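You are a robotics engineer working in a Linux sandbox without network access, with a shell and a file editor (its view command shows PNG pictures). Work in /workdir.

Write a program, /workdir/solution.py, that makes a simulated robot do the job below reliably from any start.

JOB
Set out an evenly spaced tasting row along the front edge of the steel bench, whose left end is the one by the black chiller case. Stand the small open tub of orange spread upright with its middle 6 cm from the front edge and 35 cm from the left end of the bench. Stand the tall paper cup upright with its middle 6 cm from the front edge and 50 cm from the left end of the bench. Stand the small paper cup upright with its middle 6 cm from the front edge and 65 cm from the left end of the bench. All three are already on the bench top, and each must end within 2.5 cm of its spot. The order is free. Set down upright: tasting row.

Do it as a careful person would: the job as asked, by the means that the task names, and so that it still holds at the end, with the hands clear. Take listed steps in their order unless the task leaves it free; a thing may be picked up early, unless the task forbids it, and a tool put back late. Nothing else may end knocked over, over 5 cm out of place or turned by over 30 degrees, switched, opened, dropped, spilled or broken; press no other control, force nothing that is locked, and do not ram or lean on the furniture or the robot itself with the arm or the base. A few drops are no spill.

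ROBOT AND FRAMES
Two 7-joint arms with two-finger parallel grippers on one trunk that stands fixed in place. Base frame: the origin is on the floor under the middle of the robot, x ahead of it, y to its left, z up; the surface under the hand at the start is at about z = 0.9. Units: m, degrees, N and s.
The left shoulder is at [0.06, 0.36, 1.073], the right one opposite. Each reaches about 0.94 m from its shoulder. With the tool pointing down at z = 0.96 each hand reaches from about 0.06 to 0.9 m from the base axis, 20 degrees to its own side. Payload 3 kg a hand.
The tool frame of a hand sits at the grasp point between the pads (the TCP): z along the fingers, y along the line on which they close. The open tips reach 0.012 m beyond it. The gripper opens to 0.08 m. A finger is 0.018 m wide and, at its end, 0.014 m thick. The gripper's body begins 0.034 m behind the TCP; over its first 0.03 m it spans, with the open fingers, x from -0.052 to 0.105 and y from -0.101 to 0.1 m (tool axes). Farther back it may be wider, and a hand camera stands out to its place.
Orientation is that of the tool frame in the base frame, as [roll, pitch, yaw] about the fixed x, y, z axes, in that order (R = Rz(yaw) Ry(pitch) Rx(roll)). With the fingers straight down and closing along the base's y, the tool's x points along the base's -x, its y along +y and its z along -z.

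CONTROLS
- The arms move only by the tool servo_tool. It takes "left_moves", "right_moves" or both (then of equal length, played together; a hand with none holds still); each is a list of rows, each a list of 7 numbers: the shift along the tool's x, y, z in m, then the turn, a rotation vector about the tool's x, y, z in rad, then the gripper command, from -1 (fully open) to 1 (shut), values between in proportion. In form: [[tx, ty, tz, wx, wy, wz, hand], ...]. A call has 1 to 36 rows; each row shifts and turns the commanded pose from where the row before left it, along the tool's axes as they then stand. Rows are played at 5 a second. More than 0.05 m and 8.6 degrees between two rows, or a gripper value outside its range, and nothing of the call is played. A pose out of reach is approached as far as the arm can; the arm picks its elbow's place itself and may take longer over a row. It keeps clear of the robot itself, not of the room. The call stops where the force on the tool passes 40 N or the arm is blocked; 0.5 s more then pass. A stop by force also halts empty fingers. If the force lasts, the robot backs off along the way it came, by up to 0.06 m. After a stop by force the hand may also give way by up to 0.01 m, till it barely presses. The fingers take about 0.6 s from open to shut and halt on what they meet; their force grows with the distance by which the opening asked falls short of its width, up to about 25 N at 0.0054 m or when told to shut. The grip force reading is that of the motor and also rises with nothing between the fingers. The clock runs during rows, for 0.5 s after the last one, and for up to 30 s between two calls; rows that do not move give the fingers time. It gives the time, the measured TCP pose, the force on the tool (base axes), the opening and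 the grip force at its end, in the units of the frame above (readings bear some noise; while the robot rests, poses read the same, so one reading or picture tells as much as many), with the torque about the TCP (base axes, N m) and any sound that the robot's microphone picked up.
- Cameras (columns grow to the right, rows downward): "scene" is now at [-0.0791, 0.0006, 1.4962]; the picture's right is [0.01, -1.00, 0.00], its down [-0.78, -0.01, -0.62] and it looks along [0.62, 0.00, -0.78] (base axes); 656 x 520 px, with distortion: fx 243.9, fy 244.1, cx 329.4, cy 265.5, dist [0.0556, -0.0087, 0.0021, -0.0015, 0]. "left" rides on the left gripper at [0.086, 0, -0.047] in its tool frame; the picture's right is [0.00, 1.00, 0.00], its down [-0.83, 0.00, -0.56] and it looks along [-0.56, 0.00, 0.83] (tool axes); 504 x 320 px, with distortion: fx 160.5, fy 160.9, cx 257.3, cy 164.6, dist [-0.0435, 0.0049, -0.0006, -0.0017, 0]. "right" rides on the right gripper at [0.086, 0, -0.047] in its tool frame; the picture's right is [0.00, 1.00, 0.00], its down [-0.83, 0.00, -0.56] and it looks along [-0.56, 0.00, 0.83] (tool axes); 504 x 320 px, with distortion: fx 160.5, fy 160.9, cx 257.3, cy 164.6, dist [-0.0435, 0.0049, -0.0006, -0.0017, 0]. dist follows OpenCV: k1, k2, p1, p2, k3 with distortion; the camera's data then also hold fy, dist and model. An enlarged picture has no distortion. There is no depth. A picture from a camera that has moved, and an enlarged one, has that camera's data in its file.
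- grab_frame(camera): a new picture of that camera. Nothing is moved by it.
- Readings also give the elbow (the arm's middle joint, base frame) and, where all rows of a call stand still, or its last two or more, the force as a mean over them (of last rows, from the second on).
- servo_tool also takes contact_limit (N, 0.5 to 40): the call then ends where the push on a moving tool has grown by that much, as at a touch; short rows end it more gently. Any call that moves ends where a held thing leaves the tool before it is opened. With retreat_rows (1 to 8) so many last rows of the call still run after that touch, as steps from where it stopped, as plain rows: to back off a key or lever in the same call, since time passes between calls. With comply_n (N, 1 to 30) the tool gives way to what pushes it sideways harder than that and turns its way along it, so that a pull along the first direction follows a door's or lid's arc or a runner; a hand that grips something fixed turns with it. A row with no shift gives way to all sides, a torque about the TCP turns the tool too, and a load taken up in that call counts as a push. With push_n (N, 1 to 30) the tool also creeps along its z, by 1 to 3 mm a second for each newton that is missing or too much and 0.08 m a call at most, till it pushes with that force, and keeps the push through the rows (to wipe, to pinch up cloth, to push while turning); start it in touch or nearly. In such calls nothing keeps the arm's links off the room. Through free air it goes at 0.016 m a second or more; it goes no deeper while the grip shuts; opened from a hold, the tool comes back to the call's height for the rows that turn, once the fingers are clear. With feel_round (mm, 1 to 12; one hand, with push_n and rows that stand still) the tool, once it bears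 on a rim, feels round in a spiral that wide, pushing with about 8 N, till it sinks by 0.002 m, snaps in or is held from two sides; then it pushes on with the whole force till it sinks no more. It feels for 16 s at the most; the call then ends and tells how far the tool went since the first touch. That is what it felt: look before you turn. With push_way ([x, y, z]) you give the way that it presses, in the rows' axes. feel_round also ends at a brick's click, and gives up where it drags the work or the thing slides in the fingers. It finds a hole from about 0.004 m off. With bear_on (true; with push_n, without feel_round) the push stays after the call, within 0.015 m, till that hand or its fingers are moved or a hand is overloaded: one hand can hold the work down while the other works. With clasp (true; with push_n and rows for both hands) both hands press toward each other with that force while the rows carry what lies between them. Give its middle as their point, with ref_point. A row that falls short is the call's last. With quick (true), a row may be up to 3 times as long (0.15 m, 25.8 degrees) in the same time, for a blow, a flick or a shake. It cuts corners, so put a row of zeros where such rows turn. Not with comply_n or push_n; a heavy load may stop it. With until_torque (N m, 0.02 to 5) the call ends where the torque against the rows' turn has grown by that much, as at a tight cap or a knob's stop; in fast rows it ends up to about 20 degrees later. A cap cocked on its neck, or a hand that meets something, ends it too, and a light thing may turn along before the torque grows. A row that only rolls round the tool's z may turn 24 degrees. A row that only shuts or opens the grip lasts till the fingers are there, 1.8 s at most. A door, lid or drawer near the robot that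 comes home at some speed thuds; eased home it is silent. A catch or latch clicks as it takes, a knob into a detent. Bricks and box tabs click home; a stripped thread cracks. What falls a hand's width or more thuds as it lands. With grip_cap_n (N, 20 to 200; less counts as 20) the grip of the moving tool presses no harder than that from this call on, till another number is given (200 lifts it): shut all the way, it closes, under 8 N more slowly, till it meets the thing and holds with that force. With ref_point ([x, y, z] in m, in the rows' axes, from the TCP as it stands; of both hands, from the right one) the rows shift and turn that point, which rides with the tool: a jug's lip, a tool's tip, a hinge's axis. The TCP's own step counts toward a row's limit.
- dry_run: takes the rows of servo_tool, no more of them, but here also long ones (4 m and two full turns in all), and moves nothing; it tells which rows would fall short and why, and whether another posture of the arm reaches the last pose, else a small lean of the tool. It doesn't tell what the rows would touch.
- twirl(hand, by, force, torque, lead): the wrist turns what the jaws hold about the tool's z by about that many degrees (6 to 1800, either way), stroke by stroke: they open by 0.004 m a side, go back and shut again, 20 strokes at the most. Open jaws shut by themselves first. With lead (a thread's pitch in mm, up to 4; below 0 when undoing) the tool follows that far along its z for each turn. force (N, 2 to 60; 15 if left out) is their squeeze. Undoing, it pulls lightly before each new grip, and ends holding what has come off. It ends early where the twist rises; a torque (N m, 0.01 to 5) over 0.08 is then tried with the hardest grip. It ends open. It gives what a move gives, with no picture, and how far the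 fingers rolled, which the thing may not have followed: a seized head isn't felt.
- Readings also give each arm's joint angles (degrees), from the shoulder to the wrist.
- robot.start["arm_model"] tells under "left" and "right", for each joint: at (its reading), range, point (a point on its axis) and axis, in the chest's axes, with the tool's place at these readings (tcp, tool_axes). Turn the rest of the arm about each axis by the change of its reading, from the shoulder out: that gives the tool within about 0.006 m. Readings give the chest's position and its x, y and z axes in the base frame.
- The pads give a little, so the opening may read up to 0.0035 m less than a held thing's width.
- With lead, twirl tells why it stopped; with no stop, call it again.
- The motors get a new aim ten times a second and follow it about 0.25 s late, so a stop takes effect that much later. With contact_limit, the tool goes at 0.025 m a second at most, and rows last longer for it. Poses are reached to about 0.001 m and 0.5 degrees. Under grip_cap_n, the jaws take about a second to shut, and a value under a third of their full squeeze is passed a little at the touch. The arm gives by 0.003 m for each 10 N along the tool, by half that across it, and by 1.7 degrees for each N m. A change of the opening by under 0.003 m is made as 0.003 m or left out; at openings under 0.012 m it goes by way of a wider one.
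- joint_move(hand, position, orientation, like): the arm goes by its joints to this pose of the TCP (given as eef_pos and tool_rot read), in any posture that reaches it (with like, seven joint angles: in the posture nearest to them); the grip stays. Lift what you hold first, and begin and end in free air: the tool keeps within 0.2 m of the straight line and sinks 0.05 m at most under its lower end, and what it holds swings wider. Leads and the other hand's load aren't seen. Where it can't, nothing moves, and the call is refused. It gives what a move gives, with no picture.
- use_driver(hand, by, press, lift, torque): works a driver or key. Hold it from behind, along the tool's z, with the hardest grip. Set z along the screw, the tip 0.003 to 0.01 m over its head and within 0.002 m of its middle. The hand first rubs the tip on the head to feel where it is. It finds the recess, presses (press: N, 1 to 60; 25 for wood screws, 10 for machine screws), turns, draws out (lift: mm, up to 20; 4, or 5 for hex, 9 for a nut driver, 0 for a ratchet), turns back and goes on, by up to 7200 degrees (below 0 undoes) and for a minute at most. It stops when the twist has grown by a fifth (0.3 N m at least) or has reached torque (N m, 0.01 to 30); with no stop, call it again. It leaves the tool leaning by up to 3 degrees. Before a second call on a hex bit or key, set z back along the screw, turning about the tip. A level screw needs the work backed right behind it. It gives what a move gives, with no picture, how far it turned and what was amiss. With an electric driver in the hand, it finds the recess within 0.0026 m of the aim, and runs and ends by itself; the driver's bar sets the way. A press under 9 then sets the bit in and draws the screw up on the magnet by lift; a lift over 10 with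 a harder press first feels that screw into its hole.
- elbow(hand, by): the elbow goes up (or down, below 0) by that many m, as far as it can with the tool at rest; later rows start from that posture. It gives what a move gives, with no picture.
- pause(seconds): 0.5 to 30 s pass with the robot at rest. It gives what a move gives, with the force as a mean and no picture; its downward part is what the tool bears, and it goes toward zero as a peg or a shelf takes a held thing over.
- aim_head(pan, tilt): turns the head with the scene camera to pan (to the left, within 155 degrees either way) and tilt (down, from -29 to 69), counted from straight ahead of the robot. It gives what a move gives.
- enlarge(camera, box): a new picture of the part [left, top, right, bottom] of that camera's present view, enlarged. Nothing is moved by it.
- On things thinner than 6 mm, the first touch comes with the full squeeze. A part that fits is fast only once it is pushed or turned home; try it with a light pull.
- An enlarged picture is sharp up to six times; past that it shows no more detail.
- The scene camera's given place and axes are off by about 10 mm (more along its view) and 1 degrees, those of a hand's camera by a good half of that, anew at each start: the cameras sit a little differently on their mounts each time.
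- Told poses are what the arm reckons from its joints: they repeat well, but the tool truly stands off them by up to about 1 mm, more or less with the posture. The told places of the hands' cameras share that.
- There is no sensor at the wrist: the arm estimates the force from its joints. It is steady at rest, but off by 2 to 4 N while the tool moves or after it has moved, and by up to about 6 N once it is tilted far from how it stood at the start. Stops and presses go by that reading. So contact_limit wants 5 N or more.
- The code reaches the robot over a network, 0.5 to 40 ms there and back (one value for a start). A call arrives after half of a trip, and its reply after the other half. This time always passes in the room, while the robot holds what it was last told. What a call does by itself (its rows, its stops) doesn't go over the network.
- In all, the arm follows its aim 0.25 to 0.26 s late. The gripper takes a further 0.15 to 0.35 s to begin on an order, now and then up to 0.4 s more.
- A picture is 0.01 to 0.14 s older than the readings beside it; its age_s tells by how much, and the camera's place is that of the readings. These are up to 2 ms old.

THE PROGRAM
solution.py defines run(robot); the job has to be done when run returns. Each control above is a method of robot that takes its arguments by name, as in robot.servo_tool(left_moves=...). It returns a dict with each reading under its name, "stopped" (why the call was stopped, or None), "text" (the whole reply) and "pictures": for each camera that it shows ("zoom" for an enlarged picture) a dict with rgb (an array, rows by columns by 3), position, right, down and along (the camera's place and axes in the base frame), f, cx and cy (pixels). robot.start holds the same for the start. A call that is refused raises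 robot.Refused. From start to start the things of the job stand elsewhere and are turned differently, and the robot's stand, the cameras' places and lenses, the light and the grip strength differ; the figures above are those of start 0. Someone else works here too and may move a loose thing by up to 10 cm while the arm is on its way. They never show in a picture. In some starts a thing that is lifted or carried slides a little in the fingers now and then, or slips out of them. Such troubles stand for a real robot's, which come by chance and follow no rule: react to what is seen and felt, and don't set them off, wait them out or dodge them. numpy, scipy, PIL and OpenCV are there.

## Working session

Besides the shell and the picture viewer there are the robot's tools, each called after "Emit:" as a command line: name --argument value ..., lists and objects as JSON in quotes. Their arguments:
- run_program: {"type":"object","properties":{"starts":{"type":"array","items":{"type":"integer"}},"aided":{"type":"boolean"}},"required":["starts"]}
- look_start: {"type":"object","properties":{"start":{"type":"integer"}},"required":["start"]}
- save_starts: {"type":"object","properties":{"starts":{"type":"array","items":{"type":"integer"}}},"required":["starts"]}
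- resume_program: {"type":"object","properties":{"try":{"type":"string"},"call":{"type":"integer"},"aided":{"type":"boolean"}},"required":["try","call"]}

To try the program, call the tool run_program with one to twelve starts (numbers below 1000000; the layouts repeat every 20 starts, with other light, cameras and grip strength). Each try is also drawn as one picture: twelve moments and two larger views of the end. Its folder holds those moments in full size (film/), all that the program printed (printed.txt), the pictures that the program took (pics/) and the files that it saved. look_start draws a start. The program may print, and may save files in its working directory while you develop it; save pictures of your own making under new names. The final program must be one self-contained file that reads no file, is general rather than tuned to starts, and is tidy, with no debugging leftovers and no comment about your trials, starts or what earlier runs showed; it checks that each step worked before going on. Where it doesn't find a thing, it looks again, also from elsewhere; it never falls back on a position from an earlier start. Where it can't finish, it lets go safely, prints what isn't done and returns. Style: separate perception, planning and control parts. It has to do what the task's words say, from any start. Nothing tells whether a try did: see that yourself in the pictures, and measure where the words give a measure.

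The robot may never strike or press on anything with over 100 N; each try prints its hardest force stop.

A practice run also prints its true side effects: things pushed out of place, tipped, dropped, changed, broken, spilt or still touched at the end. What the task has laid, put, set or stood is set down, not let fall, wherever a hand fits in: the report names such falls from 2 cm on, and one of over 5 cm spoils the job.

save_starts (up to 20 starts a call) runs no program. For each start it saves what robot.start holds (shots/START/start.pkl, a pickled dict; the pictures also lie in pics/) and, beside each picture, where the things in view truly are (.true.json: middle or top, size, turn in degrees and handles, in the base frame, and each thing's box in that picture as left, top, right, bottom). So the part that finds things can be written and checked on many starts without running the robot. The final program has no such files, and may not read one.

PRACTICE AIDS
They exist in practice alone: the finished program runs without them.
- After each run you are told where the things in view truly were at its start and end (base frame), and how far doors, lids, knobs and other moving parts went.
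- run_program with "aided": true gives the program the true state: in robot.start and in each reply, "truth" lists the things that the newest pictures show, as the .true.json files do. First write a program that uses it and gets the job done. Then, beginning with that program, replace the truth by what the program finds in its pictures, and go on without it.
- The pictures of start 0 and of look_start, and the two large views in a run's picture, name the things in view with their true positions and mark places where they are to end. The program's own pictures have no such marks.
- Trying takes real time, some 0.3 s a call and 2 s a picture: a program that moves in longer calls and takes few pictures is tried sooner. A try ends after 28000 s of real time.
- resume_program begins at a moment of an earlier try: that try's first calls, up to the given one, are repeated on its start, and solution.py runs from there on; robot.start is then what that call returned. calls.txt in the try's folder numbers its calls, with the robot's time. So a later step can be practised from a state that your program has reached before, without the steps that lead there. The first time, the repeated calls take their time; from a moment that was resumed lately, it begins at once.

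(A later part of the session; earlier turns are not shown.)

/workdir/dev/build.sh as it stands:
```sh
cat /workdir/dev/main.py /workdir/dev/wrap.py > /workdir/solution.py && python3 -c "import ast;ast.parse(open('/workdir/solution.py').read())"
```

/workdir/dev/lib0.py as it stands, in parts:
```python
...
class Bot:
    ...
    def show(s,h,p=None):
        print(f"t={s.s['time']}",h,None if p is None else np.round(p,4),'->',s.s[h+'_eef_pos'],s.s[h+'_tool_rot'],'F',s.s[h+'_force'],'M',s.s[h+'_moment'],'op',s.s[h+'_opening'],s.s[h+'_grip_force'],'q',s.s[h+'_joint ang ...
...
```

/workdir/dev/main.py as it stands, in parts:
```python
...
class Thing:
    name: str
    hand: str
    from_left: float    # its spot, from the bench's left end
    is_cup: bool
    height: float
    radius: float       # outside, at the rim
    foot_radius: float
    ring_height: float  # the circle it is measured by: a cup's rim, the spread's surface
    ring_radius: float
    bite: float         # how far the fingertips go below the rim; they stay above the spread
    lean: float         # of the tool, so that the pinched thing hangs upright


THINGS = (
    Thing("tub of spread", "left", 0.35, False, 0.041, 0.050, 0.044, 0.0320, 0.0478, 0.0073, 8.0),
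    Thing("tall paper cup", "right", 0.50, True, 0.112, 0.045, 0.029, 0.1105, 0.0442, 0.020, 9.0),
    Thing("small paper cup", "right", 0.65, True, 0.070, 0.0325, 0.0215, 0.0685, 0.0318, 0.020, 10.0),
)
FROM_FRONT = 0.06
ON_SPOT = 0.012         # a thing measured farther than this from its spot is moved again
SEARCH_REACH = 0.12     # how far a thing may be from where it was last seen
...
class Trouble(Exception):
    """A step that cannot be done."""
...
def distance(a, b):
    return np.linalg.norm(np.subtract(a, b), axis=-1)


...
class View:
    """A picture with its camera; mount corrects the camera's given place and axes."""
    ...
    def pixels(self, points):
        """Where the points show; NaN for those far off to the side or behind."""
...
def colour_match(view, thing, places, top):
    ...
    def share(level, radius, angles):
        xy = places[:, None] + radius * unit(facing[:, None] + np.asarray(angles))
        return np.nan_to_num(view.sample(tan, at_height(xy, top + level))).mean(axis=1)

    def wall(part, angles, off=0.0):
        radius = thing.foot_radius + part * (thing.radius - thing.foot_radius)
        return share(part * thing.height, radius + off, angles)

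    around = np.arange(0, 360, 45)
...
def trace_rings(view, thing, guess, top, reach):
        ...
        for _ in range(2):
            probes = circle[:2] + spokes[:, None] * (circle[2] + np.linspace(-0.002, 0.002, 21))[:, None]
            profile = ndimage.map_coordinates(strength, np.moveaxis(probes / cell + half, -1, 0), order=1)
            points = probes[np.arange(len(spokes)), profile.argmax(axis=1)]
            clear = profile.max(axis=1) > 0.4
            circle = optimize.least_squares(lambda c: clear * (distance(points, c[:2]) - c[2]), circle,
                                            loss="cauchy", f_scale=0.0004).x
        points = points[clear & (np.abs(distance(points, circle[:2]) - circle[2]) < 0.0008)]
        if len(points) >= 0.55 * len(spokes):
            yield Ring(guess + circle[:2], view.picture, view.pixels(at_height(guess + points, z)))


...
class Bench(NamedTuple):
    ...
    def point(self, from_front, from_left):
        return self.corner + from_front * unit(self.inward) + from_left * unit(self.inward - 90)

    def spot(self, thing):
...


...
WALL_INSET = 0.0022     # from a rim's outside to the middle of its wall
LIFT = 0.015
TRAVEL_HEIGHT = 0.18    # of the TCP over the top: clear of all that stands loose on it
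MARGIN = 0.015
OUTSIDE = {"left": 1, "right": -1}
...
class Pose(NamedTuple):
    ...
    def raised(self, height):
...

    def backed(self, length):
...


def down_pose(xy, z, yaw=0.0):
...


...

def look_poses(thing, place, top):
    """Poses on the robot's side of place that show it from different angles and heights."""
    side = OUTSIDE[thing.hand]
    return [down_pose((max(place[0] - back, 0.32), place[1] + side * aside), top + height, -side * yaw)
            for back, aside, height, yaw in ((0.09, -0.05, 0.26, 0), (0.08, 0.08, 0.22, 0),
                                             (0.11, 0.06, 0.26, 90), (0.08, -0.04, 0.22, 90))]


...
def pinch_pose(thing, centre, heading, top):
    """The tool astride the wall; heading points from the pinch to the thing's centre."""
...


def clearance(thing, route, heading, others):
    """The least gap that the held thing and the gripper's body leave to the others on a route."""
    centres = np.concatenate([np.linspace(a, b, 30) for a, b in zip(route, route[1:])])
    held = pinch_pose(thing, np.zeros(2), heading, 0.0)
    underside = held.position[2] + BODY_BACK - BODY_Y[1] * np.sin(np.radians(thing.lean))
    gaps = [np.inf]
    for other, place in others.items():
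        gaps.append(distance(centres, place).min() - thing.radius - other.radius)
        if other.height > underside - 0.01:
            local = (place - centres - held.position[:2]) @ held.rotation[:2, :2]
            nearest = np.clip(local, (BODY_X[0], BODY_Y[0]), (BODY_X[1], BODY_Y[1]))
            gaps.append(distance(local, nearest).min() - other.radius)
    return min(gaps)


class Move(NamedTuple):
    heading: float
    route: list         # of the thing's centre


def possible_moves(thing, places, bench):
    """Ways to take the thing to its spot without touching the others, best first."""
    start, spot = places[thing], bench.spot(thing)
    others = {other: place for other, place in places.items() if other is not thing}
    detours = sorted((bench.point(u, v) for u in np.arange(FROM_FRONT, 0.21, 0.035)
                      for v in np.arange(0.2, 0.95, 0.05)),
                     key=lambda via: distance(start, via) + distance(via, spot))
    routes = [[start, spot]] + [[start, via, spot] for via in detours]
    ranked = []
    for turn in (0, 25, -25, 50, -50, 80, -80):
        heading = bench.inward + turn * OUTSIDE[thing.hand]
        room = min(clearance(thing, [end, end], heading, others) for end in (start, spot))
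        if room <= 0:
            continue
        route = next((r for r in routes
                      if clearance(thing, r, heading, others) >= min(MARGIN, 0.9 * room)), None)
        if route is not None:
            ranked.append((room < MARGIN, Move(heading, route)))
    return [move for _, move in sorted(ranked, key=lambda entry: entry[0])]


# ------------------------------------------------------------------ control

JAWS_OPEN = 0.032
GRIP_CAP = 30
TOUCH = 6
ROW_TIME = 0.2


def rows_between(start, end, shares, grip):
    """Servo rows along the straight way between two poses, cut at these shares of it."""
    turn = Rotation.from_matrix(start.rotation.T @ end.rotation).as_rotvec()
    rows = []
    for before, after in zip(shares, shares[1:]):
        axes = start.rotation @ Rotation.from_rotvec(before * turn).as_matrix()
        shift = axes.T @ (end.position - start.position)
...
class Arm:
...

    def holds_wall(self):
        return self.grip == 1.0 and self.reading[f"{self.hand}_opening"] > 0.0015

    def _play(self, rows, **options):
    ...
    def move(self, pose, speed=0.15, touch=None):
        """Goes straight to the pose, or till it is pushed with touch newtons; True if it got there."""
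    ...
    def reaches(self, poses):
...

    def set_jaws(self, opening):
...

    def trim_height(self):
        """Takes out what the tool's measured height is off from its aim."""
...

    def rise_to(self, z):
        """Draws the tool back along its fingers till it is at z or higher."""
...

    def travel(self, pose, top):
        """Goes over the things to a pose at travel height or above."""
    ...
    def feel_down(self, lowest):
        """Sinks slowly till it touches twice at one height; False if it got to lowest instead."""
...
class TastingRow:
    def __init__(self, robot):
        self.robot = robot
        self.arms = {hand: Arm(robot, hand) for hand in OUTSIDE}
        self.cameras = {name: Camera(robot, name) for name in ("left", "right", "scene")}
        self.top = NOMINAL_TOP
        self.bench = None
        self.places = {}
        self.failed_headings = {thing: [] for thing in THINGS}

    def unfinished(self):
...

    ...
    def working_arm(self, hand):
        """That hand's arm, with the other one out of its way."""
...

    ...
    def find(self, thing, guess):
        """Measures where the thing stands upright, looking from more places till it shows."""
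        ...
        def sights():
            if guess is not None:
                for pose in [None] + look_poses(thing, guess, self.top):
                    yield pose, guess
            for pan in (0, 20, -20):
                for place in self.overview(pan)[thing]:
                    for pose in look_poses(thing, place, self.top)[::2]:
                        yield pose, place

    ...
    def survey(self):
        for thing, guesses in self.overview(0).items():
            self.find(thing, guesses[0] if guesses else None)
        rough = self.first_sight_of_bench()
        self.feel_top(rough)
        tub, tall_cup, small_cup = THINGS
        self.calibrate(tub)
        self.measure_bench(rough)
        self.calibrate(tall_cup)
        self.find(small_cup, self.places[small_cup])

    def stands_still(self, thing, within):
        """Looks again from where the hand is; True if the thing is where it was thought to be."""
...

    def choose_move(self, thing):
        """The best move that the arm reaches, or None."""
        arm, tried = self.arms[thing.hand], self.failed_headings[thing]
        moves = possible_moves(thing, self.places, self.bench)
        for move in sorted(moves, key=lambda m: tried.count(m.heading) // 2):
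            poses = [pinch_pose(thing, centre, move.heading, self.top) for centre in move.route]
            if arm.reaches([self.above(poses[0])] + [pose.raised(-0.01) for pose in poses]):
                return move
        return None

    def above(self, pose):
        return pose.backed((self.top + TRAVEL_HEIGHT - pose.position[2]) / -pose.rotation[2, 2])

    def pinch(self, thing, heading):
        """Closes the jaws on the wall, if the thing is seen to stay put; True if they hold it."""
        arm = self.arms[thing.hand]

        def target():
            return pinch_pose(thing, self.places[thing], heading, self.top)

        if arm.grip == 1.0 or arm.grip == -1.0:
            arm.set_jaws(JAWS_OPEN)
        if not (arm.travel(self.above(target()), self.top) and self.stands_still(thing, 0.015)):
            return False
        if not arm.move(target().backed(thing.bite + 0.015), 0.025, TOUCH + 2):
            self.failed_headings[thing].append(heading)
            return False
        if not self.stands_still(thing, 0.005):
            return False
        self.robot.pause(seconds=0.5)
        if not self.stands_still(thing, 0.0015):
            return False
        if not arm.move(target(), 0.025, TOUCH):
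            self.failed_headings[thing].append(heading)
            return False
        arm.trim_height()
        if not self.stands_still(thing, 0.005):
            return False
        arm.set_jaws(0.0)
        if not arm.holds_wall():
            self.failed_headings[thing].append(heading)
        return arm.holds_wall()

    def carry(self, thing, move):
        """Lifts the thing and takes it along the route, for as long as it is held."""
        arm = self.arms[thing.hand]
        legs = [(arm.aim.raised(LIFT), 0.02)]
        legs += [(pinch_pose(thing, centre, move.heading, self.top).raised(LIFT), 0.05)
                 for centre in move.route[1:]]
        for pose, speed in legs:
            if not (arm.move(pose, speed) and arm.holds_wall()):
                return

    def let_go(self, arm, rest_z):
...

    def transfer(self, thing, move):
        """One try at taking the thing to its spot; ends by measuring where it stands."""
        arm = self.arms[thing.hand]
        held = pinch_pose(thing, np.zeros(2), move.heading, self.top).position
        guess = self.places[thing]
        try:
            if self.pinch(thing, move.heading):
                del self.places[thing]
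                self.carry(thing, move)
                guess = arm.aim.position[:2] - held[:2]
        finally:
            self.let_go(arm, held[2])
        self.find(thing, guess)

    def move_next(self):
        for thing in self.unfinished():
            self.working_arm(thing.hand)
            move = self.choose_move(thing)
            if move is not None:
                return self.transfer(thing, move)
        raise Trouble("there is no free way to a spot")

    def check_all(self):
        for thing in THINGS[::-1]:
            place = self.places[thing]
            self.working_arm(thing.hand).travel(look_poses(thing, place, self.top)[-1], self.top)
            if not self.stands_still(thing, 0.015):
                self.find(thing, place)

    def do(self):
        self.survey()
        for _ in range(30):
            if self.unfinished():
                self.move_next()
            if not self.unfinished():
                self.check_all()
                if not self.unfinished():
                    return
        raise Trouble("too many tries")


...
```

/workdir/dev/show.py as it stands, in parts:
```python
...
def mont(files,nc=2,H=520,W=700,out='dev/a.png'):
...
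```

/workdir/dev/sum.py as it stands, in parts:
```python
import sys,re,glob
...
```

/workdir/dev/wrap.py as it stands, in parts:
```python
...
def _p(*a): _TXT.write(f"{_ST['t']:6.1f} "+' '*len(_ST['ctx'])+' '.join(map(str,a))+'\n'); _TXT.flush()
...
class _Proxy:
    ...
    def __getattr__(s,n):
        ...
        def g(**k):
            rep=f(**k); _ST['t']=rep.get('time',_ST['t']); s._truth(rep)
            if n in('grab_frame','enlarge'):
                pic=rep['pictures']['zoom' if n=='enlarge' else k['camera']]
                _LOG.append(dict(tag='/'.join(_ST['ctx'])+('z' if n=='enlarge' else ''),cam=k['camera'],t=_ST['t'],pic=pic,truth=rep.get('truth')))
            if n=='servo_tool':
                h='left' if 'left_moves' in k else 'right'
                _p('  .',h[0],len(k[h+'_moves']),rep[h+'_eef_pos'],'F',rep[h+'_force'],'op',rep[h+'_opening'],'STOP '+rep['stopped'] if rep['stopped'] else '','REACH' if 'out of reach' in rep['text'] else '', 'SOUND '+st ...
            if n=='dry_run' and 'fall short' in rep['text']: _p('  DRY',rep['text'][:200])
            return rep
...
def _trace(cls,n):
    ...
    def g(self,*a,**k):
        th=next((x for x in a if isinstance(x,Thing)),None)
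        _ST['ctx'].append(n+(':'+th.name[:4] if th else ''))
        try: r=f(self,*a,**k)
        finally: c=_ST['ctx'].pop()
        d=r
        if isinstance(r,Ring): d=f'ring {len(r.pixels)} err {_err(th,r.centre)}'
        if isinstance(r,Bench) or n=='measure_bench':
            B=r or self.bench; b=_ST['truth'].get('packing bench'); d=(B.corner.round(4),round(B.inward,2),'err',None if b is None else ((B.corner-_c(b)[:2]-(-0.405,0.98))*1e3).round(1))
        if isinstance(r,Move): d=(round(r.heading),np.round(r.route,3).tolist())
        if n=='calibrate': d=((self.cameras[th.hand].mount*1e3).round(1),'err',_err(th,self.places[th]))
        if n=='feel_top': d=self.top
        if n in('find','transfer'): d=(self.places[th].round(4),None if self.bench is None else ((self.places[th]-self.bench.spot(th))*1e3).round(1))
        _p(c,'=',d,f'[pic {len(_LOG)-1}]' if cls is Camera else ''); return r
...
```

```bash
cd /workdir && awk '$1>82 && $1<170' runs/009_start8/out.txt | sed 's/  */ /g; s/array//g' | grep -v "stands_still.*True" | cut -c1-140; echo; awk '$1>96 && $1<130' runs/009_start9/out.txt | sed 's/  */ /g; s/array//g' | grep "TRUE\|STOP\|transfer" | cut -c1-140
```

```text
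 83.2 # TRUE MOVED pimento spread tub [0.573 0.196 0.921] -> [0.572 0.194 0.921] tilt 0
 83.2 . l 5 [0.5241, 0.1944, 0.9464] F [0.8, 1.2, 1.2] op 0.0036 
 83.2 pinch:tub = True 
 84.7 # TRUE MOVED pimento spread tub [0.572 0.194 0.921] -> [0.572 0.194 0.935] tilt 0
 84.7 . l 5 [0.5238, 0.1946, 0.9612] F [1.3, -1.0, -3.0] op 0.0036 
 87.5 # TRUE MOVED pimento spread tub [0.572 0.194 0.935] -> [0.48 0.225 0.921] tilt 0
 87.5 . l 17 [0.399, 0.2361, 0.9616] F [2.4, 0.4, -0.8] op 0.0 STOP stopped in row 12 (left hand): the held thing left the tool; the command
 87.5 carry:tub = None 
 89.8 . l 9 [0.3818, 0.2361, 1.0804] F [1.5, -0.5, -0.7] op 0.0 
 89.8 let_go = None 
 89.8 search:tub = ring 90 err [ 0.3 -0.5] [pic 43]
 89.8 find:tub = (([0.4803, 0.2245]), ([ 54.9, -19.5])) 
 89.8 transfer:tub = (([0.4803, 0.2245]), ([ 54.9, -19.5])) 
 89.8 choose_move:tub = (0, [[0.48, 0.225], [0.425, 0.244]]) 
 92.0 . l 5 [0.3818, 0.2361, 1.0802] F [1.5, -0.4, -0.7] op 0.0319 
 93.1 . l 3 [0.4135, 0.2243, 1.0803] F [0.6, -0.3, -0.4] op 0.0319 
 93.1 measure:tub = ring 90 err [ 0.1 -0.5] [pic 45]
 98.5 . l 24 [0.4289, 0.2245, 0.9688] F [0.6, 0.0, 2.1] op 0.0319 
 98.5 measure:tub = ring 69 err [ 0.6 -0.9] [pic 47]
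 99.6 measure:tub = ring 67 err [ 0.5 -1. ] [pic 49]
 101.4 . l 6 [0.4326, 0.2241, 0.9467] F [2.5, 0.8, 2.1] op 0.0319 
 102.3 . l 2 [0.4327, 0.2242, 0.946] F [2.4, 0.0, 1.9] op 0.0319 
 102.3 measure:tub = None [pic 51]
 102.3 stands_still:tub = False 
 102.3 pinch:tub = False 
 104.9 . l 10 [0.4133, 0.2238, 1.0808] F [0.9, -0.3, 0.2] op 0.0319 
 104.9 let_go = None 
 104.9 search:tub = ring 90 err [ 0.2 -0.7] [pic 54]
 104.9 find:tub = (([0.4802, 0.2243]), ([ 54.9, -19.7])) 
 104.9 transfer:tub = (([0.4802, 0.2243]), ([ 54.9, -19.7])) 
 104.9 choose_move:tub = (0, [[0.48, 0.224], [0.425, 0.244]]) 
 106.1 . l 2 [0.4133, 0.2239, 1.0807] F [0.9, -0.4, 0.2] op 0.0319 
 106.1 measure:tub = ring 90 err [ 0.2 -0.8] [pic 56]
 111.5 . l 24 [0.4293, 0.2239, 0.9689] F [1.5, -0.8, 1.9] op 0.0319 
 111.5 measure:tub = ring 70 err [ 0.8 -1.3] [pic 58]
 112.6 measure:tub = ring 72 err [ 0.8 -1.2] [pic 60]
 114.4 . l 6 [0.4329, 0.2239, 0.9473] F [1.4, 1.5, 2.4] op 0.0319 
 115.3 . l 2 [0.4329, 0.2238, 0.9454] F [1.9, 1.7, 2.4] op 0.0319 
 115.3 measure:tub = ring 54 err [ 0.8 -1.3] [pic 62]
 118.1 . l 5 [0.4329, 0.2239, 0.9452] F [2.1, 2.2, 2.6] op 0.0029 
 118.1 pinch:tub = True 
 119.6 # TRUE MOVED pimento spread tub [0.481 0.224 0.921] -> [0.48 0.223 0.936] tilt 0
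 119.6 . l 5 [0.4319, 0.2233, 0.9607] F [0.8, 0.1, -3.3] op 0.0029 
 121.5 # TRUE MOVED pimento spread tub [0.48 0.223 0.936] -> [0.425 0.244 0.937] tilt 0
 121.5 . l 7 [0.377, 0.2439, 0.9621] F [2.7, -1.6, -3.3] op 0.0029 
 121.5 carry:tub = None 
 124.4 # TRUE MOVED pimento spread tub [0.425 0.244 0.937] -> [0.425 0.244 0.922] tilt 0
 124.4 . l 12 [0.3772, 0.244, 0.9467] F [2.8, -0.6, 0.2] op 0.0029 
 126.3 . l 5 [0.3772, 0.244, 0.9467] F [2.6, -0.9, 1.2] op 0.0317 
 128.9 . l 10 [0.3581, 0.2441, 1.0817] F [1.3, 1.0, -1.2] op 0.0317 
 128.9 let_go = None 
 128.9 search:tub = ring 90 err [ 0.6 -0.8] [pic 65]
 128.9 find:tub = (([0.4256, 0.2432]), ([ 0.3, -0.8])) 
 128.9 transfer:tub = (([0.4256, 0.2432]), ([ 0.3, -0.8])) 
 133.5 . l 19 [0.3798, 0.2998, 1.2422] F [1.6, -0.3, -0.3] op 0.0317 
 133.5 choose_move:tall = (0, [[0.52, -0.066], [0.426, 0.094]]) 
 136.4 . r 5 [0.3804, -0.2996, 1.241] F [-1.5, 0.8, -0.2] op 0.0321 
 141.0 . r 20 [0.4667, -0.0661, 1.0813] F [-0.3, -0.8, 1.0] op 0.0321 
 141.0 measure:tall = ring 90 err [2.5 0.4] [pic 67]
 143.6 # TRUE MOVED paper cup [ 0.519 -0.065 0.956] -> [ 0.461 -0.026 0.956] tilt 0
 143.6 . r 10 [0.4748, -0.065, 1.0397] F [0.5, -0.9, -1.7] op 0.0321 
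 143.6 measure:tall = None [pic 69]
 143.6 stands_still:tall = False 
 143.6 pinch:tall = False 
 144.9 . r 4 [0.4689, -0.0651, 1.0818] F [-1.2, -0.5, -0.6] op 0.0321 
 144.9 let_go = None 
 144.9 search:tall = ring 80 err [0.8 1.7] [pic 72]
 144.9 find:tall = (([ 0.4618, -0.0243]), ([ 35.7, -118.3])) 
 144.9 transfer:tall = (([ 0.4618, -0.0243]), ([ 35.7, -118.3])) 
 144.9 choose_move:tall = (0, [[0.462, -0.024], [0.426, 0.094]]) 
 146.6 . r 4 [0.4092, -0.0245, 1.0814] F [0.3, -1.9, -1.2] op 0.0321 
 146.6 measure:tall = ring 90 err [2.4 0.9] [pic 74]
 149.2 . r 10 [0.4176, -0.0253, 1.0393] F [0.6, 0.1, 1.0] op 0.0321 
 149.2 measure:tall = ring 81 err [3.2 2.1] [pic 76]
 150.2 measure:tall = ring 82 err [3.2 2. ] [pic 78]
 152.6 . r 9 [0.4232, -0.0248, 1.0054] F [1.1, -0.8, 0.1] op 0.0321 
 153.5 . r 2 [0.4234, -0.0246, 1.0042] F [1.8, -1.1, -0.2] op 0.0321 
 153.5 measure:tall = ring 76 err [5.7 6.2] [pic 80]
 156.1 # TRUE MOVED paper cup [ 0.461 -0.026 0.956] -> [ 0.465 -0.024 0.957] tilt 1
 156.1 . r 5 [0.4234, -0.0246, 1.0042] F [1.8, -1.0, -0.3] op 0.0046 
 156.1 pinch:tall = True 
 157.6 # TRUE MOVED paper cup [ 0.465 -0.024 0.957] -> [ 0.465 -0.024 0.972] tilt 1
 157.6 . r 5 [0.4232, -0.025, 1.0191] F [1.8, -0.1, -1.0] op 0.0046 
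 160.9 # TRUE MOVED paper cup [ 0.465 -0.024 0.972] -> [0.431 0.093 0.959] tilt 3
 160.9 . r 14 [0.3859, 0.0938, 1.0206] F [0.9, 0.1, -0.9] op 0.0017 
 160.9 carry:tall = None 
 162.2 . r 11 [0.3859, 0.0938, 1.0194] F [0.3, 0.5, 0.6] op 0.0017 STOP stopped in row 4 (right hand): the force on the tool changed by as m
 163.5 . r 12 [0.3857, 0.0939, 1.0193] F [1.0, 0.9, 0.8] op 0.0017 STOP stopped in row 4 (right hand): the force on the tool changed by as m
 165.4 # TRUE MOVED paper cup [0.431 0.093 0.958] -> [0.433 0.091 0.956] tilt 0
 165.4 . r 5 [0.3857, 0.0939, 1.0193] F [1.2, 0.9, 0.5] op 0.0317 
 166.9 . r 5 [0.376, 0.0934, 1.0801] F [0.5, -1.1, -0.5] op 0.0317 
 166.9 let_go = None 
 166.9 search:tall = ring 90 err [2.9 0.5] [pic 83]
 166.9 find:tall = (([0.4359, 0.0915]), ([ 9.8, -2.5])) 
 166.9 transfer:tall = (([0.4359, 0.0915]), ([ 9.8, -2.5])) 
 166.9 choose_move:smal = (0, [[0.521, -0.228], [0.427, -0.056]]) 

 99.2 # TRUE MOVED pimento spread tub [0.56 0.176 0.921] -> [0.561 0.176 0.936] tilt 0
 102.1 # TRUE MOVED pimento spread tub [0.561 0.176 0.936] -> [0.469 0.161 0.921] tilt 0
 102.1 . l 20 [0.3844, 0.1553, 0.9627] F [0.7, 0.8, 0.7] op 0.0 STOP stopped in row 12 (left hand): the held thing left the tool; the comman
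 104.4 transfer:tub = (([0.4699, 0.1604]), ([93.7, 14.5])) 
 121.8 # TRUE MOVED pimento spread tub [0.469 0.161 0.921] -> [0.469 0.161 0.935] tilt 0
 123.2 # TRUE MOVED pimento spread tub [0.469 0.161 0.935] -> [0.457 0.162 0.921] tilt 0
 123.2 . l 11 [0.3769, 0.1541, 0.9619] F [0.0, 1.3, 0.4] op 0.0 STOP stopped in row 5 (left hand): the held thing left the tool; the command
 125.5 transfer:tub = (([0.458 , 0.1619]), ([81.8, 15.9])) 
```

```bash
cd /workdir && cat > dev/d4.py <<'E'
import sys,pickle,time,re;sys.path.insert(0,'dev')
import numpy as np, main as M, cv2, show, m2
def mount(r,k):
    l=[l for l in open(r+'/out.txt') if 'calibrate:'+k in l][0]
    return np.array([float(x) for x in re.findall(r'\[([^\]]*)\]',l)[0].split(',')])/1e3
if __name__=='__main__':
  ims=[]
  for s in (0,4,11):
    r=f'runs/009_start{s}'; L=pickle.load(open(r+'/log.pkl','rb'))
    b=m2.tr(L[0],'packing bench'); cor=np.array([b[0]-0.405,b[1]+0.98])
    e=[e for e in L if e['tag'].startswith('measure_bench')][0]; v=M.View(e['pic'],mount(r,'tub'))
    X,Y=np.meshgrid(cor[0]+np.arange(0.08,-0.04,-0.0004),cor[1]+np.arange(0.04,-0.08,-0.0004),indexing='ij')
    uv=v.pixels(np.stack([X,Y,X*0+0.9],-1)).astype(np.float32); im=cv2.remap(v.rgb,uv[...,0],uv[...,1],cv2.INTER_CUBIC)[...,::-1].copy()
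    cv2.drawMarker(im,(100,200),(0,0,255),cv2.MARKER_CROSS,30); ims+=[im]
  L=pickle.load(open('runs/009_start8/log.pkl','rb'))
  ims+=[L[i]['pic']['rgb'][...,::-1] for i in (50,51,49)]
  show.mont(ims,3,320,504)
E
python3 dev/d4.py
```

```text
(no output)
```

View /workdir/dev/a.png

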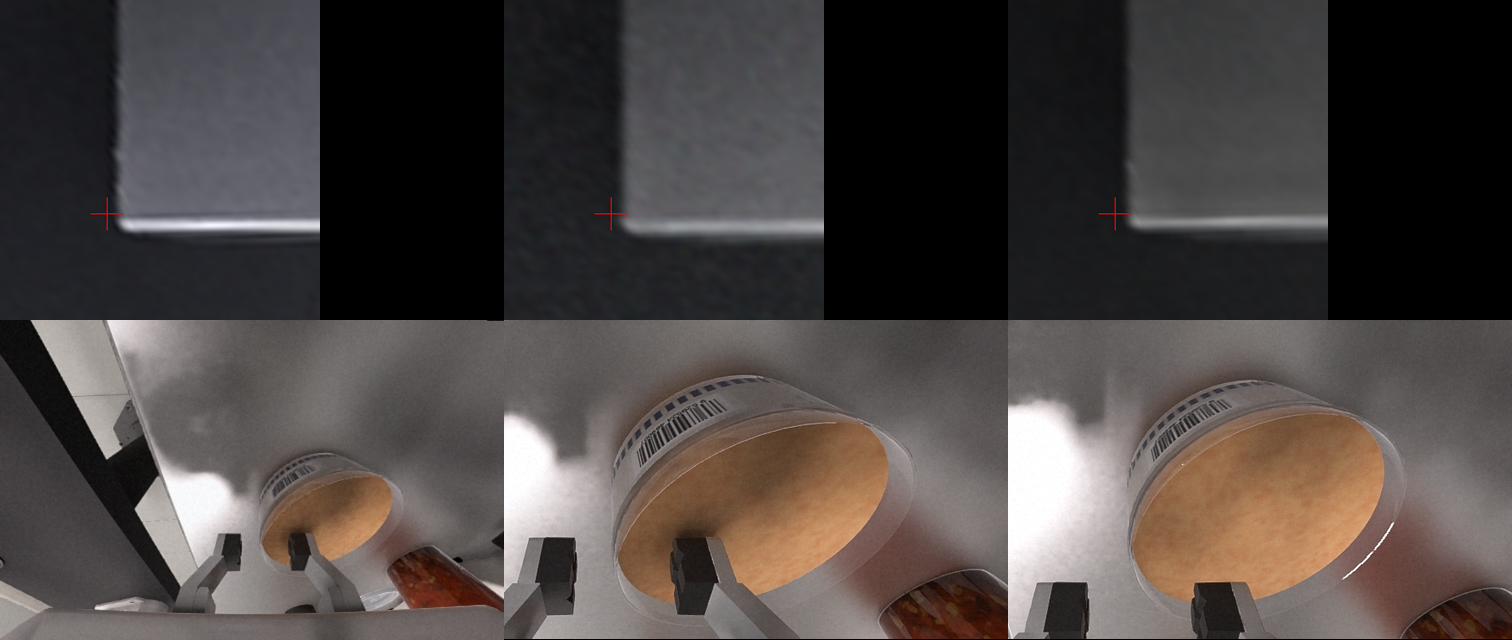

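```bash
cd /workdir && python3 - <<'E'
s=open('dev/main.py').read()
def rep(a,b):
    global s
    assert s.count(a)==1,(a,s.count(a)); s=s.replace(a,b)
rep("ON_SPOT = 0.012 ","ON_SPOT = 0.009 ")
rep("if len(points) >= 0.55 * len(spokes):","if len(points) >= 0.45 * len(spokes):")
rep('''    def holds_wall(self):
        return self.grip == 1.0 and self.reading[f"{self.hand}_opening"] > 0.0015
''','''    def opening(self):
        return self.reading[f"{self.hand}_opening"]

    def holds_wall(self):
        return self.grip == SHUT and self.opening() > 0.0007
''')
rep("JAWS_OPEN = 0.032\n","SHUT = 1.0\nJAWS_OPEN = 0.032\n")
a=s.index('    def pinch(self'); b=s.index('    def transfer(')
s=s[:a]+'''    def pinch(self, thing, heading):
        """Closes the jaws on the wall, if the thing is seen to stay put; True if they hold it."""
        arm = self.arms[thing.hand]

        def target():
            return pinch_pose(thing, self.places[thing], heading, self.top)

        if abs(arm.opening() - JAWS_OPEN) > 0.003:
            arm.set_jaws(JAWS_OPEN)
        if not (arm.travel(self.above(target()), self.top) and self.stands_still(thing, 0.015)):
            return False
        if not (arm.move(target().backed(thing.bite + 0.008), 0.025, TOUCH + 2)
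                and self.stands_still(thing, 0.005)):
            return False
        if not (arm.move(target(), 0.025, TOUCH) and self.stands_still(thing, 0.012)):
            return False
        arm.trim_height()
        arm.set_jaws(0.0)
        return arm.holds_wall()

    def carry(self, thing, move):
        """Lifts the thing and takes it along the route, for as long as it sits firm in the jaws."""
        arm = self.arms[thing.hand]
        firm = arm.opening()
        legs = [(arm.aim.raised(LIFT), 0.02)]
        for start, end in zip(move.route, move.route[1:]):
            stages = np.linspace(start, end, int(distance(start, end) / 0.08) + 2)[1:]
            legs += [(pinch_pose(thing, centre, move.heading, self.top).raised(LIFT), 0.05)
                     for centre in stages]
        for pose, speed in legs:
            if not arm.move(pose, speed) or abs(arm.opening() - firm) > 0.0015:
                return

    def let_go(self, arm, rest_z):
        """Sets down what the arm holds, whose tool is at rest_z when it stands, and draws back."""
        if arm.holds_wall():
            arm.feel_down(rest_z - 0.001)
        if arm.grip == SHUT:
            arm.set_jaws(JAWS_OPEN)
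        arm.rise_to(self.top + TRAVEL_HEIGHT)

'''+s[b:]
rep('''                guess = arm.aim.position[:2] - held[:2]
''','''                guess = arm.aim.position[:2] - held[:2]
            else:
                self.failed_headings[thing].append(move.heading)
''')
rep("0.1105, 0.0442, 0.020, 9.0","0.1095, 0.0444, 0.012, 9.0")
rep("0.0685, 0.0318, 0.020, 10.0","0.0680, 0.0318, 0.012, 10.0")
rep("LIFT = 0.015","LIFT = 0.016")
rep('''        self.find(small_cup, self.places[small_cup])
''','''        self.confirm(small_cup)
''')
rep('''    def check_all(self):
        for thing in THINGS[::-1]:
            place = self.places[thing]
            self.working_arm(thing.hand).travel(look_poses(thing, place, self.top)[-1], self.top)
            if not self.stands_still(thing, 0.015):
                self.find(thing, place)
''','''    def confirm(self, thing):
        """Measures the thing anew from close by."""
        place = self.places[thing]
        self.working_arm(thing.hand).travel(look_poses(thing, place, self.top)[-1], self.top)
        if not self.stands_still(thing, 0.015):
            self.find(thing, place)

    def check_all(self):
        for thing in THINGS[::-1]:
            self.confirm(thing)
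''')
open('dev/main.py','w').write(s)
E
cat > dev/stress.py <<'E'

def _do(self):
    self.survey()
    tub,tall,small=THINGS
    base=self.bench
    self.working_arm('left'); self.transfer(tub,self.choose_move(tub))
    for k in range(10):
        for th in ((tall,small) if k%2==0 else (small,tall)):
            self.bench=base if k%2==0 else Bench(base.point(0.08,0.16),base.inward)
            self.working_arm(th.hand); self.transfer(th,self.choose_move(th))
    self.bench=base
TastingRow.do=_do
E
cat dev/main.py dev/stress.py dev/wrap.py > solution.py
```

```text
(no output)
```

Emit:
run_program --starts '[8,9]' --aided true

```text
start 8: the program ran to its end; ended at 127 s after 97 calls; force stops 0; side effects: none; picture: runs/010_start8/film.png
truly, at the start (base frame, m): pimento spread tub middle [0.573, 0.196, 0.921], turned -5.0 degrees; packing bench top [0.775, -0.38, 0.9], turned -90.0 degrees; paper cup middle [0.519, -0.065, 0.956], turned 99.0 degrees; used tasting cup middle [0.519, -0.227, 0.935], turned -18.0 degrees; microwave power dial middle [0.79, 0.166, 1.094], turned to 180.0 degrees (shut 0.0, open 180.0); tub lid middle [0.695, -0.23, 0.904], turned -90.0 degrees; microwave door middle [0.818, 0.396, 1.041], turned to 0.0 degrees (shut 0.0, open 100.0); microwave timer dial middle [0.79, 0.166, 0.997], turned to 0.0 degrees (shut 0.0, open 300.0); tub lid middle [0.695, -0.09, 0.904], turned -90.0 degrees; shop scale tare button middle [0.826, -0.16, 0.964], slid to -0.0 (shut 0.0, open 0.002); thermometer key middle [0.68, -0.38, 0.919], slid to -0.0 (shut 0.0, open 0.002); tub lid middle [0.695, 0.065, 1.03], turned -80.0 degrees; dip lid middle [0.67, 0.45, 0.905], turned -90.0 degrees; print key middle [0.799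, -0.335, 0.954], slid to -0.0 (shut 0.0, open 0.002); probe thermometer middle [0.68, -0.47, 0.909], turned -90.0 degrees; minestrone tub middle [0.695, 0.065, 0.966], turned -80.0 degrees
truly, at the end (base frame, m): pimento spread tub middle [0.426, 0.242, 0.921], turned -7.0 degrees; paper cup middle [0.482, 0.008, 0.956], turned 110.0 degrees; used tasting cup middle [0.519, -0.227, 0.935], turned -18.0 degrees; tub lid middle [0.695, 0.065, 1.03], turned -80.0 degrees; minestrone tub middle [0.695, 0.065, 0.966], turned -80.0 degrees; tub lid middle [0.695, -0.09, 0.904], turned -90.0 degrees; microwave power dial middle [0.79, 0.166, 1.094], turned to 180.0 degrees (shut 0.0, open 180.0); microwave timer dial middle [0.79, 0.166, 0.997], turned to 0.0 degrees (shut 0.0, open 300.0); tub lid middle [0.695, -0.23, 0.904], turned -90.0 degrees
truly, parts that move: microwave power dial turns from 0 (shut) to 180 (open) degrees: 180 at the start, 180 to 180 on the way, 180 at the end; microwave door turns from 0 (shut) to 100 (open) degrees: 0 at the start, 0 to 0 on the way, 0 at the end; microwave timer dial turns from 0 (shut) to 300 (open) degrees: 0 at the start, 0 to 0 on the way, 0 at the end; shop scale tare button slides from 0 (shut) to 2 (open) mm: -0 at the start, -0 to -0 on the way, -0 at the end; thermometer key slides from 0 (shut) to 2 (open) mm: -0 at the start, -0 to -0 on the way, -0 at the end; print key slides from 0 (shut) to 2 (open) mm: -0 at the start, -0 to -0 on the way, -0 at the end; feed key slides from 0 (shut) to 2 (open) mm: -0 at the start, -0 to -0 on the way, -0 at the end; printer switch turns from -24 (shut) to 24 (open) degrees: -24 at the start, -24 to -24 on the way, -24 at the end
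obot))
         ~~~~^^^^^^^^^^^^^^^
  File "solution.py", line 760, in run
    step()
    ~~~~^^
  File "solution.py", line 777, in _do
    self.working_arm(th.hand); self.transfer(th,self.choose_move(th))
                               ~~~~~~~~~~~~~^^^^^^^^^^^^^^^^^^^^^^^^^
  File "solution.py", line 820, in g
    try: r=f(self,*a,**k)
           ~^^^^^^^^^^^^^
  File "solution.py", line 712, in transfer
    held = pinch_pose(thing, np.zeros(2), move.heading, self.top).position
                                          ^^^^^^^^^^^^
AttributeError: 'NoneType' object has no attribute 'heading'

start 9: the program ran to its end; ended at 620 s after 510 calls; force stops 0; side effects: none; picture: runs/010_start9/film.png
truly, at the start (base frame, m): pimento spread tub middle [0.538, 0.094, 0.921], turned 179.0 degrees; packing bench top [0.725, -0.48, 0.9], turned -90.0 degrees; paper cup middle [0.453, -0.146, 0.956], turned -62.0 degrees; used tasting cup middle [0.413, -0.33, 0.935], turned 96.0 degrees; microwave power dial middle [0.74, 0.067, 1.094], turned to 180.0 degrees (shut 0.0, open 180.0); tub lid middle [0.645, -0.33, 0.904], turned -90.0 degrees; tub lid middle [0.645, -0.19, 0.904], turned -90.0 degrees; tub lid middle [0.645, -0.035, 1.03], turned -80.0 degrees; shop scale tare button middle [0.776, -0.26, 0.964], slid to -0.0 (shut 0.0, open 0.002); thermometer key middle [0.63, -0.48, 0.919], slid to -0.0 (shut 0.0, open 0.002); microwave timer dial middle [0.74, 0.067, 0.997], turned to 0.0 degrees (shut 0.0, open 300.0); print key middle [0.749, -0.435, 0.954], slid to -0.0 (shut 0.0, open 0.002); microwave door middle [0.768, 0.296, 1.041], turned to 0.0 degrees (shut 0.0, open 100.0); minestrone tub middle [0.645, -0.035, 0.966], turned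 -80.0 degrees; probe thermometer middle [0.63, -0.57, 0.909], turned -90.0 degrees; feed key middle [0.749, -0.505, 0.954], slid to -0.0 (shut 0.0, open 0.002)
truly, at the end (base frame, m): pimento spread tub middle [0.377, 0.144, 0.921], turned 173.0 degrees; packing bench top [0.725, -0.48, 0.9], turned -90.0 degrees; paper cup middle [0.457, -0.166, 0.956], turned -66.0 degrees; used tasting cup middle [0.456, -0.315, 0.935], turned 97.0 degrees; cooling switch middle [0.306, 0.589, 1.175], turned to 24.0 degrees (shut -24.0, open 24.0); dip lid middle [0.62, 0.35, 0.905], turned -90.0 degrees; tub lid middle [0.645, -0.035, 1.03], turned -80.0 degrees; tub lid middle [0.645, -0.33, 0.904], turned -90.0 degrees; microwave door middle [0.768, 0.296, 1.041], turned to 0.0 degrees (shut 0.0, open 100.0); tub lid middle [0.645, -0.19, 0.904], turned -90.0 degrees
truly, parts that move: microwave power dial turns from 0 (shut) to 180 (open) degrees: 180 at the start, 180 to 180 on the way, 180 at the end; shop scale tare button slides from 0 (shut) to 2 (open) mm: -0 at the start, -0 to -0 on the way, -0 at the end; thermometer key slides from 0 (shut) to 2 (open) mm: -0 at the start, -0 to -0 on the way, -0 at the end; microwave timer dial turns from 0 (shut) to 300 (open) degrees: 0 at the start, 0 to 0 on the way, 0 at the end; print key slides from 0 (shut) to 2 (open) mm: -0 at the start, -0 to -0 on the way, -0 at the end; microwave door turns from 0 (shut) to 100 (open) degrees: 0 at the start, 0 to 0 on the way, 0 at the end; feed key slides from 0 (shut) to 2 (open) mm: -0 at the start, -0 to -0 on the way, -0 at the end; cooling switch turns from -24 (shut) to 24 (open) degrees: 24 at the start, 24 to 24 on the way, 24 at the end
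Not done: the tall paper cup is not confirmed upright on its spot.
Not done: the small paper cup is not confirmed upright on its spot.
```

```bash
cd /workdir && python3 dev/sum.py runs/010_start*; awk '$1>100' runs/010_start8/out.txt | sed 's/  */ /g; s/array//g' | grep "TRUE\|STOP\|transfer\|choose\| r " | cut -c1-140 | head -40; grep "transfer:" runs/010_start9/out.txt | sed 's/.*array(\(.*\)))/\1/' | tr -d ' \n'
```

```text
== runs/010_start8 126.5 END
 49.3 measure_bench = (([0.3668, 0.5935]), (-0.08), 'err', ([-3.2, -6.5])) 
 123.1 . r 8 [0.4162, 0.0384, 1.0298] F [1.9, -2.4, -1.0] op 0.0 STOP stopped in row 7 (right hand): the held thing left the tool; the commanded pose 
 126.5 Traceback (most recent call last):
AttributeError: 'NoneType' object has no attribute 'heading'
== runs/010_start9 620.1 END
 5.6 search:smal = None [pic 8]
 53.7 measure_bench = (([0.3184, 0.4954]), (-0.22), 'err', ([-1.6, -4.6])) 
 98.9 . l 12 [0.3285, 0.1453, 0.9484] F [-0.5, 0.4, -1.9] op 0.0036 STOP stopped in row 12 (left hand): the fo
 100.2 . l 4 [0.3286, 0.1453, 0.9483] F [-1.1, 0.9, -1.2] op 0.0036 STOP stopped in row 4 (left hand): the for
 134.2 . r 12 [0.3342, -0.005, 1.012] F [-0.7, -0.7, 0.5] op 0.0028 STOP stopped in row 12 (right hand): the f
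 160.7 . r 12 [0.3453, -0.1545, 0.9711] F [-1.4, -0.4, 1.4] op 0.0036 STOP stopped in row 12 (right hand): the
 259.1 . r 7 [0.3482, -0.1583, 0.9878] F [-0.7, 0.4, 0.6] op 0.0 STOP stopped in row 5 (right hand): the held thing left the tool; the commanded pose 
 308.7 . r 12 [0.4132, -0.1644, 1.0161] F [0.0, -0.5, 0.9] op 0.002 STOP stopped in row 12 (right hand): the f
 309.9 . r 4 [0.4132, -0.1643, 1.0161] F [-0.5, -0.3, 0.9] op 0.002 STOP stopped in row 3 (right hand): the fo
 383.7 . r 7 [0.4253, -0.3158, 0.9875] F [-1.1, 0.4, 0.8] op 0.0 STOP stopped in row 7 (right hand): the held thing left the tool; the commanded pose 
 102.0 choose_move:tall = (0, [[0.52, -0.066], [0.426, 0.093]]) 
 104.9 . r 5 [0.3798, -0.2994, 1.2407] F [0.8, -1.4, -0.9] op 0.0319 
 109.4 . r 20 [0.4662, -0.065, 1.0805] F [-0.1, -1.0, -0.2] op 0.0319 
 112.2 . r 11 [0.4761, -0.0642, 1.0324] F [0.3, -0.8, -2.3] op 0.0319 
 114.0 . r 6 [0.48, -0.0632, 1.0134] F [-0.6, -0.2, -0.9] op 0.0319 
 115.0 . r 2 [0.4801, -0.063, 1.0123] F [1.5, -0.6, -1.1] op 0.0319 
 117.7 # TRUE MOVED paper cup [ 0.519 -0.065 0.956] -> [ 0.523 -0.063 0.957] tilt 1
 117.7 . r 5 [0.4802, -0.063, 1.0124] F [1.7, -0.2, -0.9] op 0.0042 
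 119.4 # TRUE MOVED paper cup [ 0.523 -0.063 0.957] -> [ 0.523 -0.064 0.973] tilt 1
 119.4 . r 6 [0.4801, -0.0634, 1.0284] F [-0.5, 0.6, -1.0] op 0.0042 
 121.5 # TRUE MOVED paper cup [ 0.523 -0.064 0.973] -> [ 0.489 -0.013 0.974] tilt 2
 121.5 . r 8 [0.4456, -0.0123, 1.0293] F [0.6, 0.1, -1.1] op 0.0042 
 123.1 # TRUE MOVED paper cup [ 0.489 -0.013 0.974] -> [0.482 0.008 0.956] tilt 0
 123.1 . r 8 [0.4162, 0.0384, 1.0298] F [1.9, -2.4, -1.0] op 0.0 STOP stopped in row 7 (right hand): the held thing left the tool; the comma
 125.0 . r 5 [0.4161, 0.0384, 1.0297] F [1.4, -1.5, -2.2] op 0.0319 
 126.5 . r 5 [0.4079, 0.0387, 1.0801] F [0.9, -1.9, -0.1] op 0.0319 
 126.5 transfer:tall = (([0.485 , 0.0081]), ([ 58.9, -85.3])) 
 126.5 choose_move:smal = None 
 self.working_arm(th.hand); self.transfer(th,self.choose_move(th))
 File "solution.py", line 712, in transfer
[0.7,-0.6][1.9,-0.5][-0.2,0.8][2.8,0.8][1.7,-0.2][3.,1.8][23.5,-37.8][0.9,1.][2.9,0.6][2.9,0.7][0.4,0.5][-1.4,12.1][2.3,-0.][1.7,0.2][0.7,0.9][-0.7,0.8][0.7,-0.1][1.3,-3.1][0.3,0.8][0.,0.7][1.2,-0.5]
```

```bash
cd /workdir && python3 - <<'E'
s=open('dev/main.py').read()
def rep(a,b):
    global s
    assert s.count(a)==1,(a,s.count(a)); s=s.replace(a,b)
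rep('''    lean: float         # of the tool, so that the pinched thing hangs upright
''','''    lean: float         # of the tool, so that the pinched thing hangs upright

    def radius_at(self, level):
        return np.interp(level, (0, self.height), (self.foot_radius, self.radius))
''')
rep('''        radius = thing.foot_radius + part * (thing.radius - thing.foot_radius)
        return share(part * thing.height, radius + off, angles)
''','''        return share(part * thing.height, thing.radius_at(part * thing.height) + off, angles)
''')
rep('''def look_poses(thing, place, top):
    """Poses on the robot's side of place that show it from different angles and heights."""
''','''def search_poses(thing, guess, top):
    """Poses that show a place from afar; they stay high and near the robot, whatever stands there."""
    side = OUTSIDE[thing.hand]
    return [down_pose((np.clip(guess[0] - back, 0.32, 0.55),
                       side * np.clip(side * guess[1] + aside, -0.08, 0.33)), top + 0.28, -side * yaw)
            for back, aside, yaw in ((0.12, 0.0, 0), (0.12, 0.14, 60), (0.10, -0.14, 0))]


def look_poses(thing, place, top):
    """Poses on the robot's side of a thing that show it closely, from different angles and heights."""
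''')
rep('''        gaps.append(distance(centres, place).min() - thing.radius - other.radius)
''','''        level = min(thing.height + LIFT, other.height)
        gaps.append(distance(centres, place).min() - thing.radius_at(level) - other.radius_at(level))
''')
a=s.index('class Move('); b=s.index('# ------------------------------------------------------------------ control')
s=s[:a]+'''class Move(NamedTuple):
    thing: Thing
    heading: float
    route: list         # of the thing's centre


def front_places(bench):
    """Places on the front strip of the bench, for detours and for putting a thing aside."""
    return [bench.point(u, v) for u in np.arange(FROM_FRONT, 0.21, 0.045) for v in np.arange(0.25, 0.9, 0.06)]


def possible_moves(thing, target, places, bench):
    """Ways to take the thing to target without touching the others, best first."""
    start = places[thing]
    others = {other: place for other, place in places.items() if other is not thing}
    vias = sorted(front_places(bench), key=lambda via: distance(start, via) + distance(via, target))
    routes = [[start, target]] + [[start, via, target] for via in vias]
    ranked = []
    for turn in (0, 25, -25, 50, -45, 80):
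        heading = bench.inward + turn * OUTSIDE[thing.hand]
        room = min(clearance(thing, [end, end], heading, others) for end in (start, target))
        if room < -0.003:
            continue
        route = next((route for route in routes
                      if clearance(thing, route, heading, others) >= min(MARGIN, room - 0.002)), None)
        if route is not None:
            ranked.append((room < MARGIN, Move(thing, heading, route)))
    return [move for _, move in sorted(ranked, key=lambda entry: entry[0])]


def next_moves(pending, places, bench):
    """Lists of moves that bring the job on, best first: to a spot, else out of a pending thing's way."""
    def free(layout):
        return {thing for thing in pending if possible_moves(thing, bench.spot(thing), layout, bench)}

    free_now = free(places)
    for thing in sorted(pending, key=lambda t: len(free_now - free({**places, t: bench.spot(t)}))):
        yield possible_moves(thing, bench.spot(thing), places, bench)
    asides = [(thing, place) for thing in THINGS for place in front_places(bench)]
    for thing, place in sorted(asides, key=lambda aside: distance(places[aside[0]], aside[1])):
        gaps = [distance(place, places[other]) for other in THINGS if other is not thing]
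        if min(gaps) > 0.14 and free({**places, thing: place}) - free_now:
            yield possible_moves(thing, place, places, bench)


'''+s[b:]
rep('''                for pose in [None] + look_poses(thing, guess, self.top):''','''                for pose in [None] + search_poses(thing, guess, self.top):''')
rep('''                    for pose in look_poses(thing, place, self.top)[::2]:''','''                    for pose in search_poses(thing, place, self.top)[:2]:''')
a=s.index('    def choose_move('); b=s.index('    def above(')
s=s[:a]+'''    def choose_move(self):
        """The best next move that the arm reaches; a heading that failed twice comes last."""
        for moves in next_moves(self.unfinished(), self.places, self.bench):
            for move in sorted(moves, key=lambda m: self.failed_pinches.count((m.thing, m.heading)) // 2):
                poses = [pinch_pose(move.thing, centre, move.heading, self.top) for centre in move.route]
                way = [self.above(poses[0])] + [pose.raised(-0.005) for pose in poses] + [self.above(poses[-1])]
                if self.working_arm(move.thing.hand).reaches(way):
                    return move
        raise Trouble("there is no free way to a spot")

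'''+s[b:]
rep("self.failed_headings = {thing: [] for thing in THINGS}","self.failed_pinches = []")
rep("self.failed_headings[thing].append(move.heading)","self.failed_pinches.append((thing, move.heading))")
rep('''    def carry(self, thing, move):
        """Lifts the thing and takes it along the route, for as long as it sits firm in the jaws."""
        arm = self.arms[thing.hand]
''','''    def carry(self, move):
        """Lifts the thing and takes it along the route, for as long as it sits firm in the jaws."""
        arm = self.arms[move.thing.hand]
''')
rep("legs += [(pinch_pose(thing, centre,","legs += [(pinch_pose(move.thing, centre,")
rep('''    def transfer(self, thing, move):
        """One try at taking the thing to its spot; ends by measuring where it stands."""
        arm = self.arms[thing.hand]
''','''    def transfer(self, move):
        """One try at a move; ends by measuring where the thing stands."""
        thing = move.thing
        arm = self.arms[thing.hand]
''')
rep("self.carry(thing, move)","self.carry(move)")
a=s.index('    def move_next('); b=s.index('    def confirm(')
s=s[:a]+s[b:]
rep("                self.move_next()\n","                self.transfer(self.choose_move())\n")
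open('dev/main.py','w').write(s)

s=open('dev/wrap.py').read()
rep("th=next((x for x in a if isinstance(x,Thing)),None)","th=next((x if isinstance(x,Thing) else x.thing for x in a if isinstance(x,(Thing,Move))),None)")
rep("d=(round(r.heading),","d=(r.thing.name,round(r.heading),")
rep("'op',rep[h+'_opening'],","'op',rep[h+'_opening'],'E',np.round(rep[h+'_elbow'],2),")
open('dev/wrap.py','w').write(s)
E
cat > dev/stress.py <<'E'

def _do(self):
    self.survey()
    tub,tall,small=THINGS; B=self.bench
    def put(th,u,v,turn=0):
        for _ in range(4):
            tg=B.point(u,v)
            if distance(self.places[th],tg)<0.012: return
            mv=Move(th,B.inward+turn*OUTSIDE[th.hand],[self.places[th],tg])
            P=[pinch_pose(th,c,mv.heading,self.top) for c in mv.route]
            ok=self.working_arm(th.hand).reaches([self.above(P[0])]+P); _p('PUT',th.name,u,v,turn,ok)
            if not ok: return
            self.transfer(mv)
    for k,turn in enumerate((25,-25,50,-45,80)): put(tub,0.06+0.1*(k%2),0.35,turn)
    for k,turn in enumerate((25,-25,50,-45,80)): put(tall,0.06+0.08*(k%2),0.53,turn)
    for k,turn in enumerate((25,-25,50,-45,80)): put(small,0.04+0.1*(k%2),0.85,turn)
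    _p('SCEN near'); self.survey=lambda:None; _do0(self)
    put(tall,0.15,0.5); put(small,0.06,0.585); put(tall,0.06,0.5)
    _p('SCEN blocked'); _do0(self)
_do0=TastingRow.do
TastingRow.do=_do
E
cat dev/main.py dev/stress.py dev/wrap.py > solution.py
```

```text
(no output)
```

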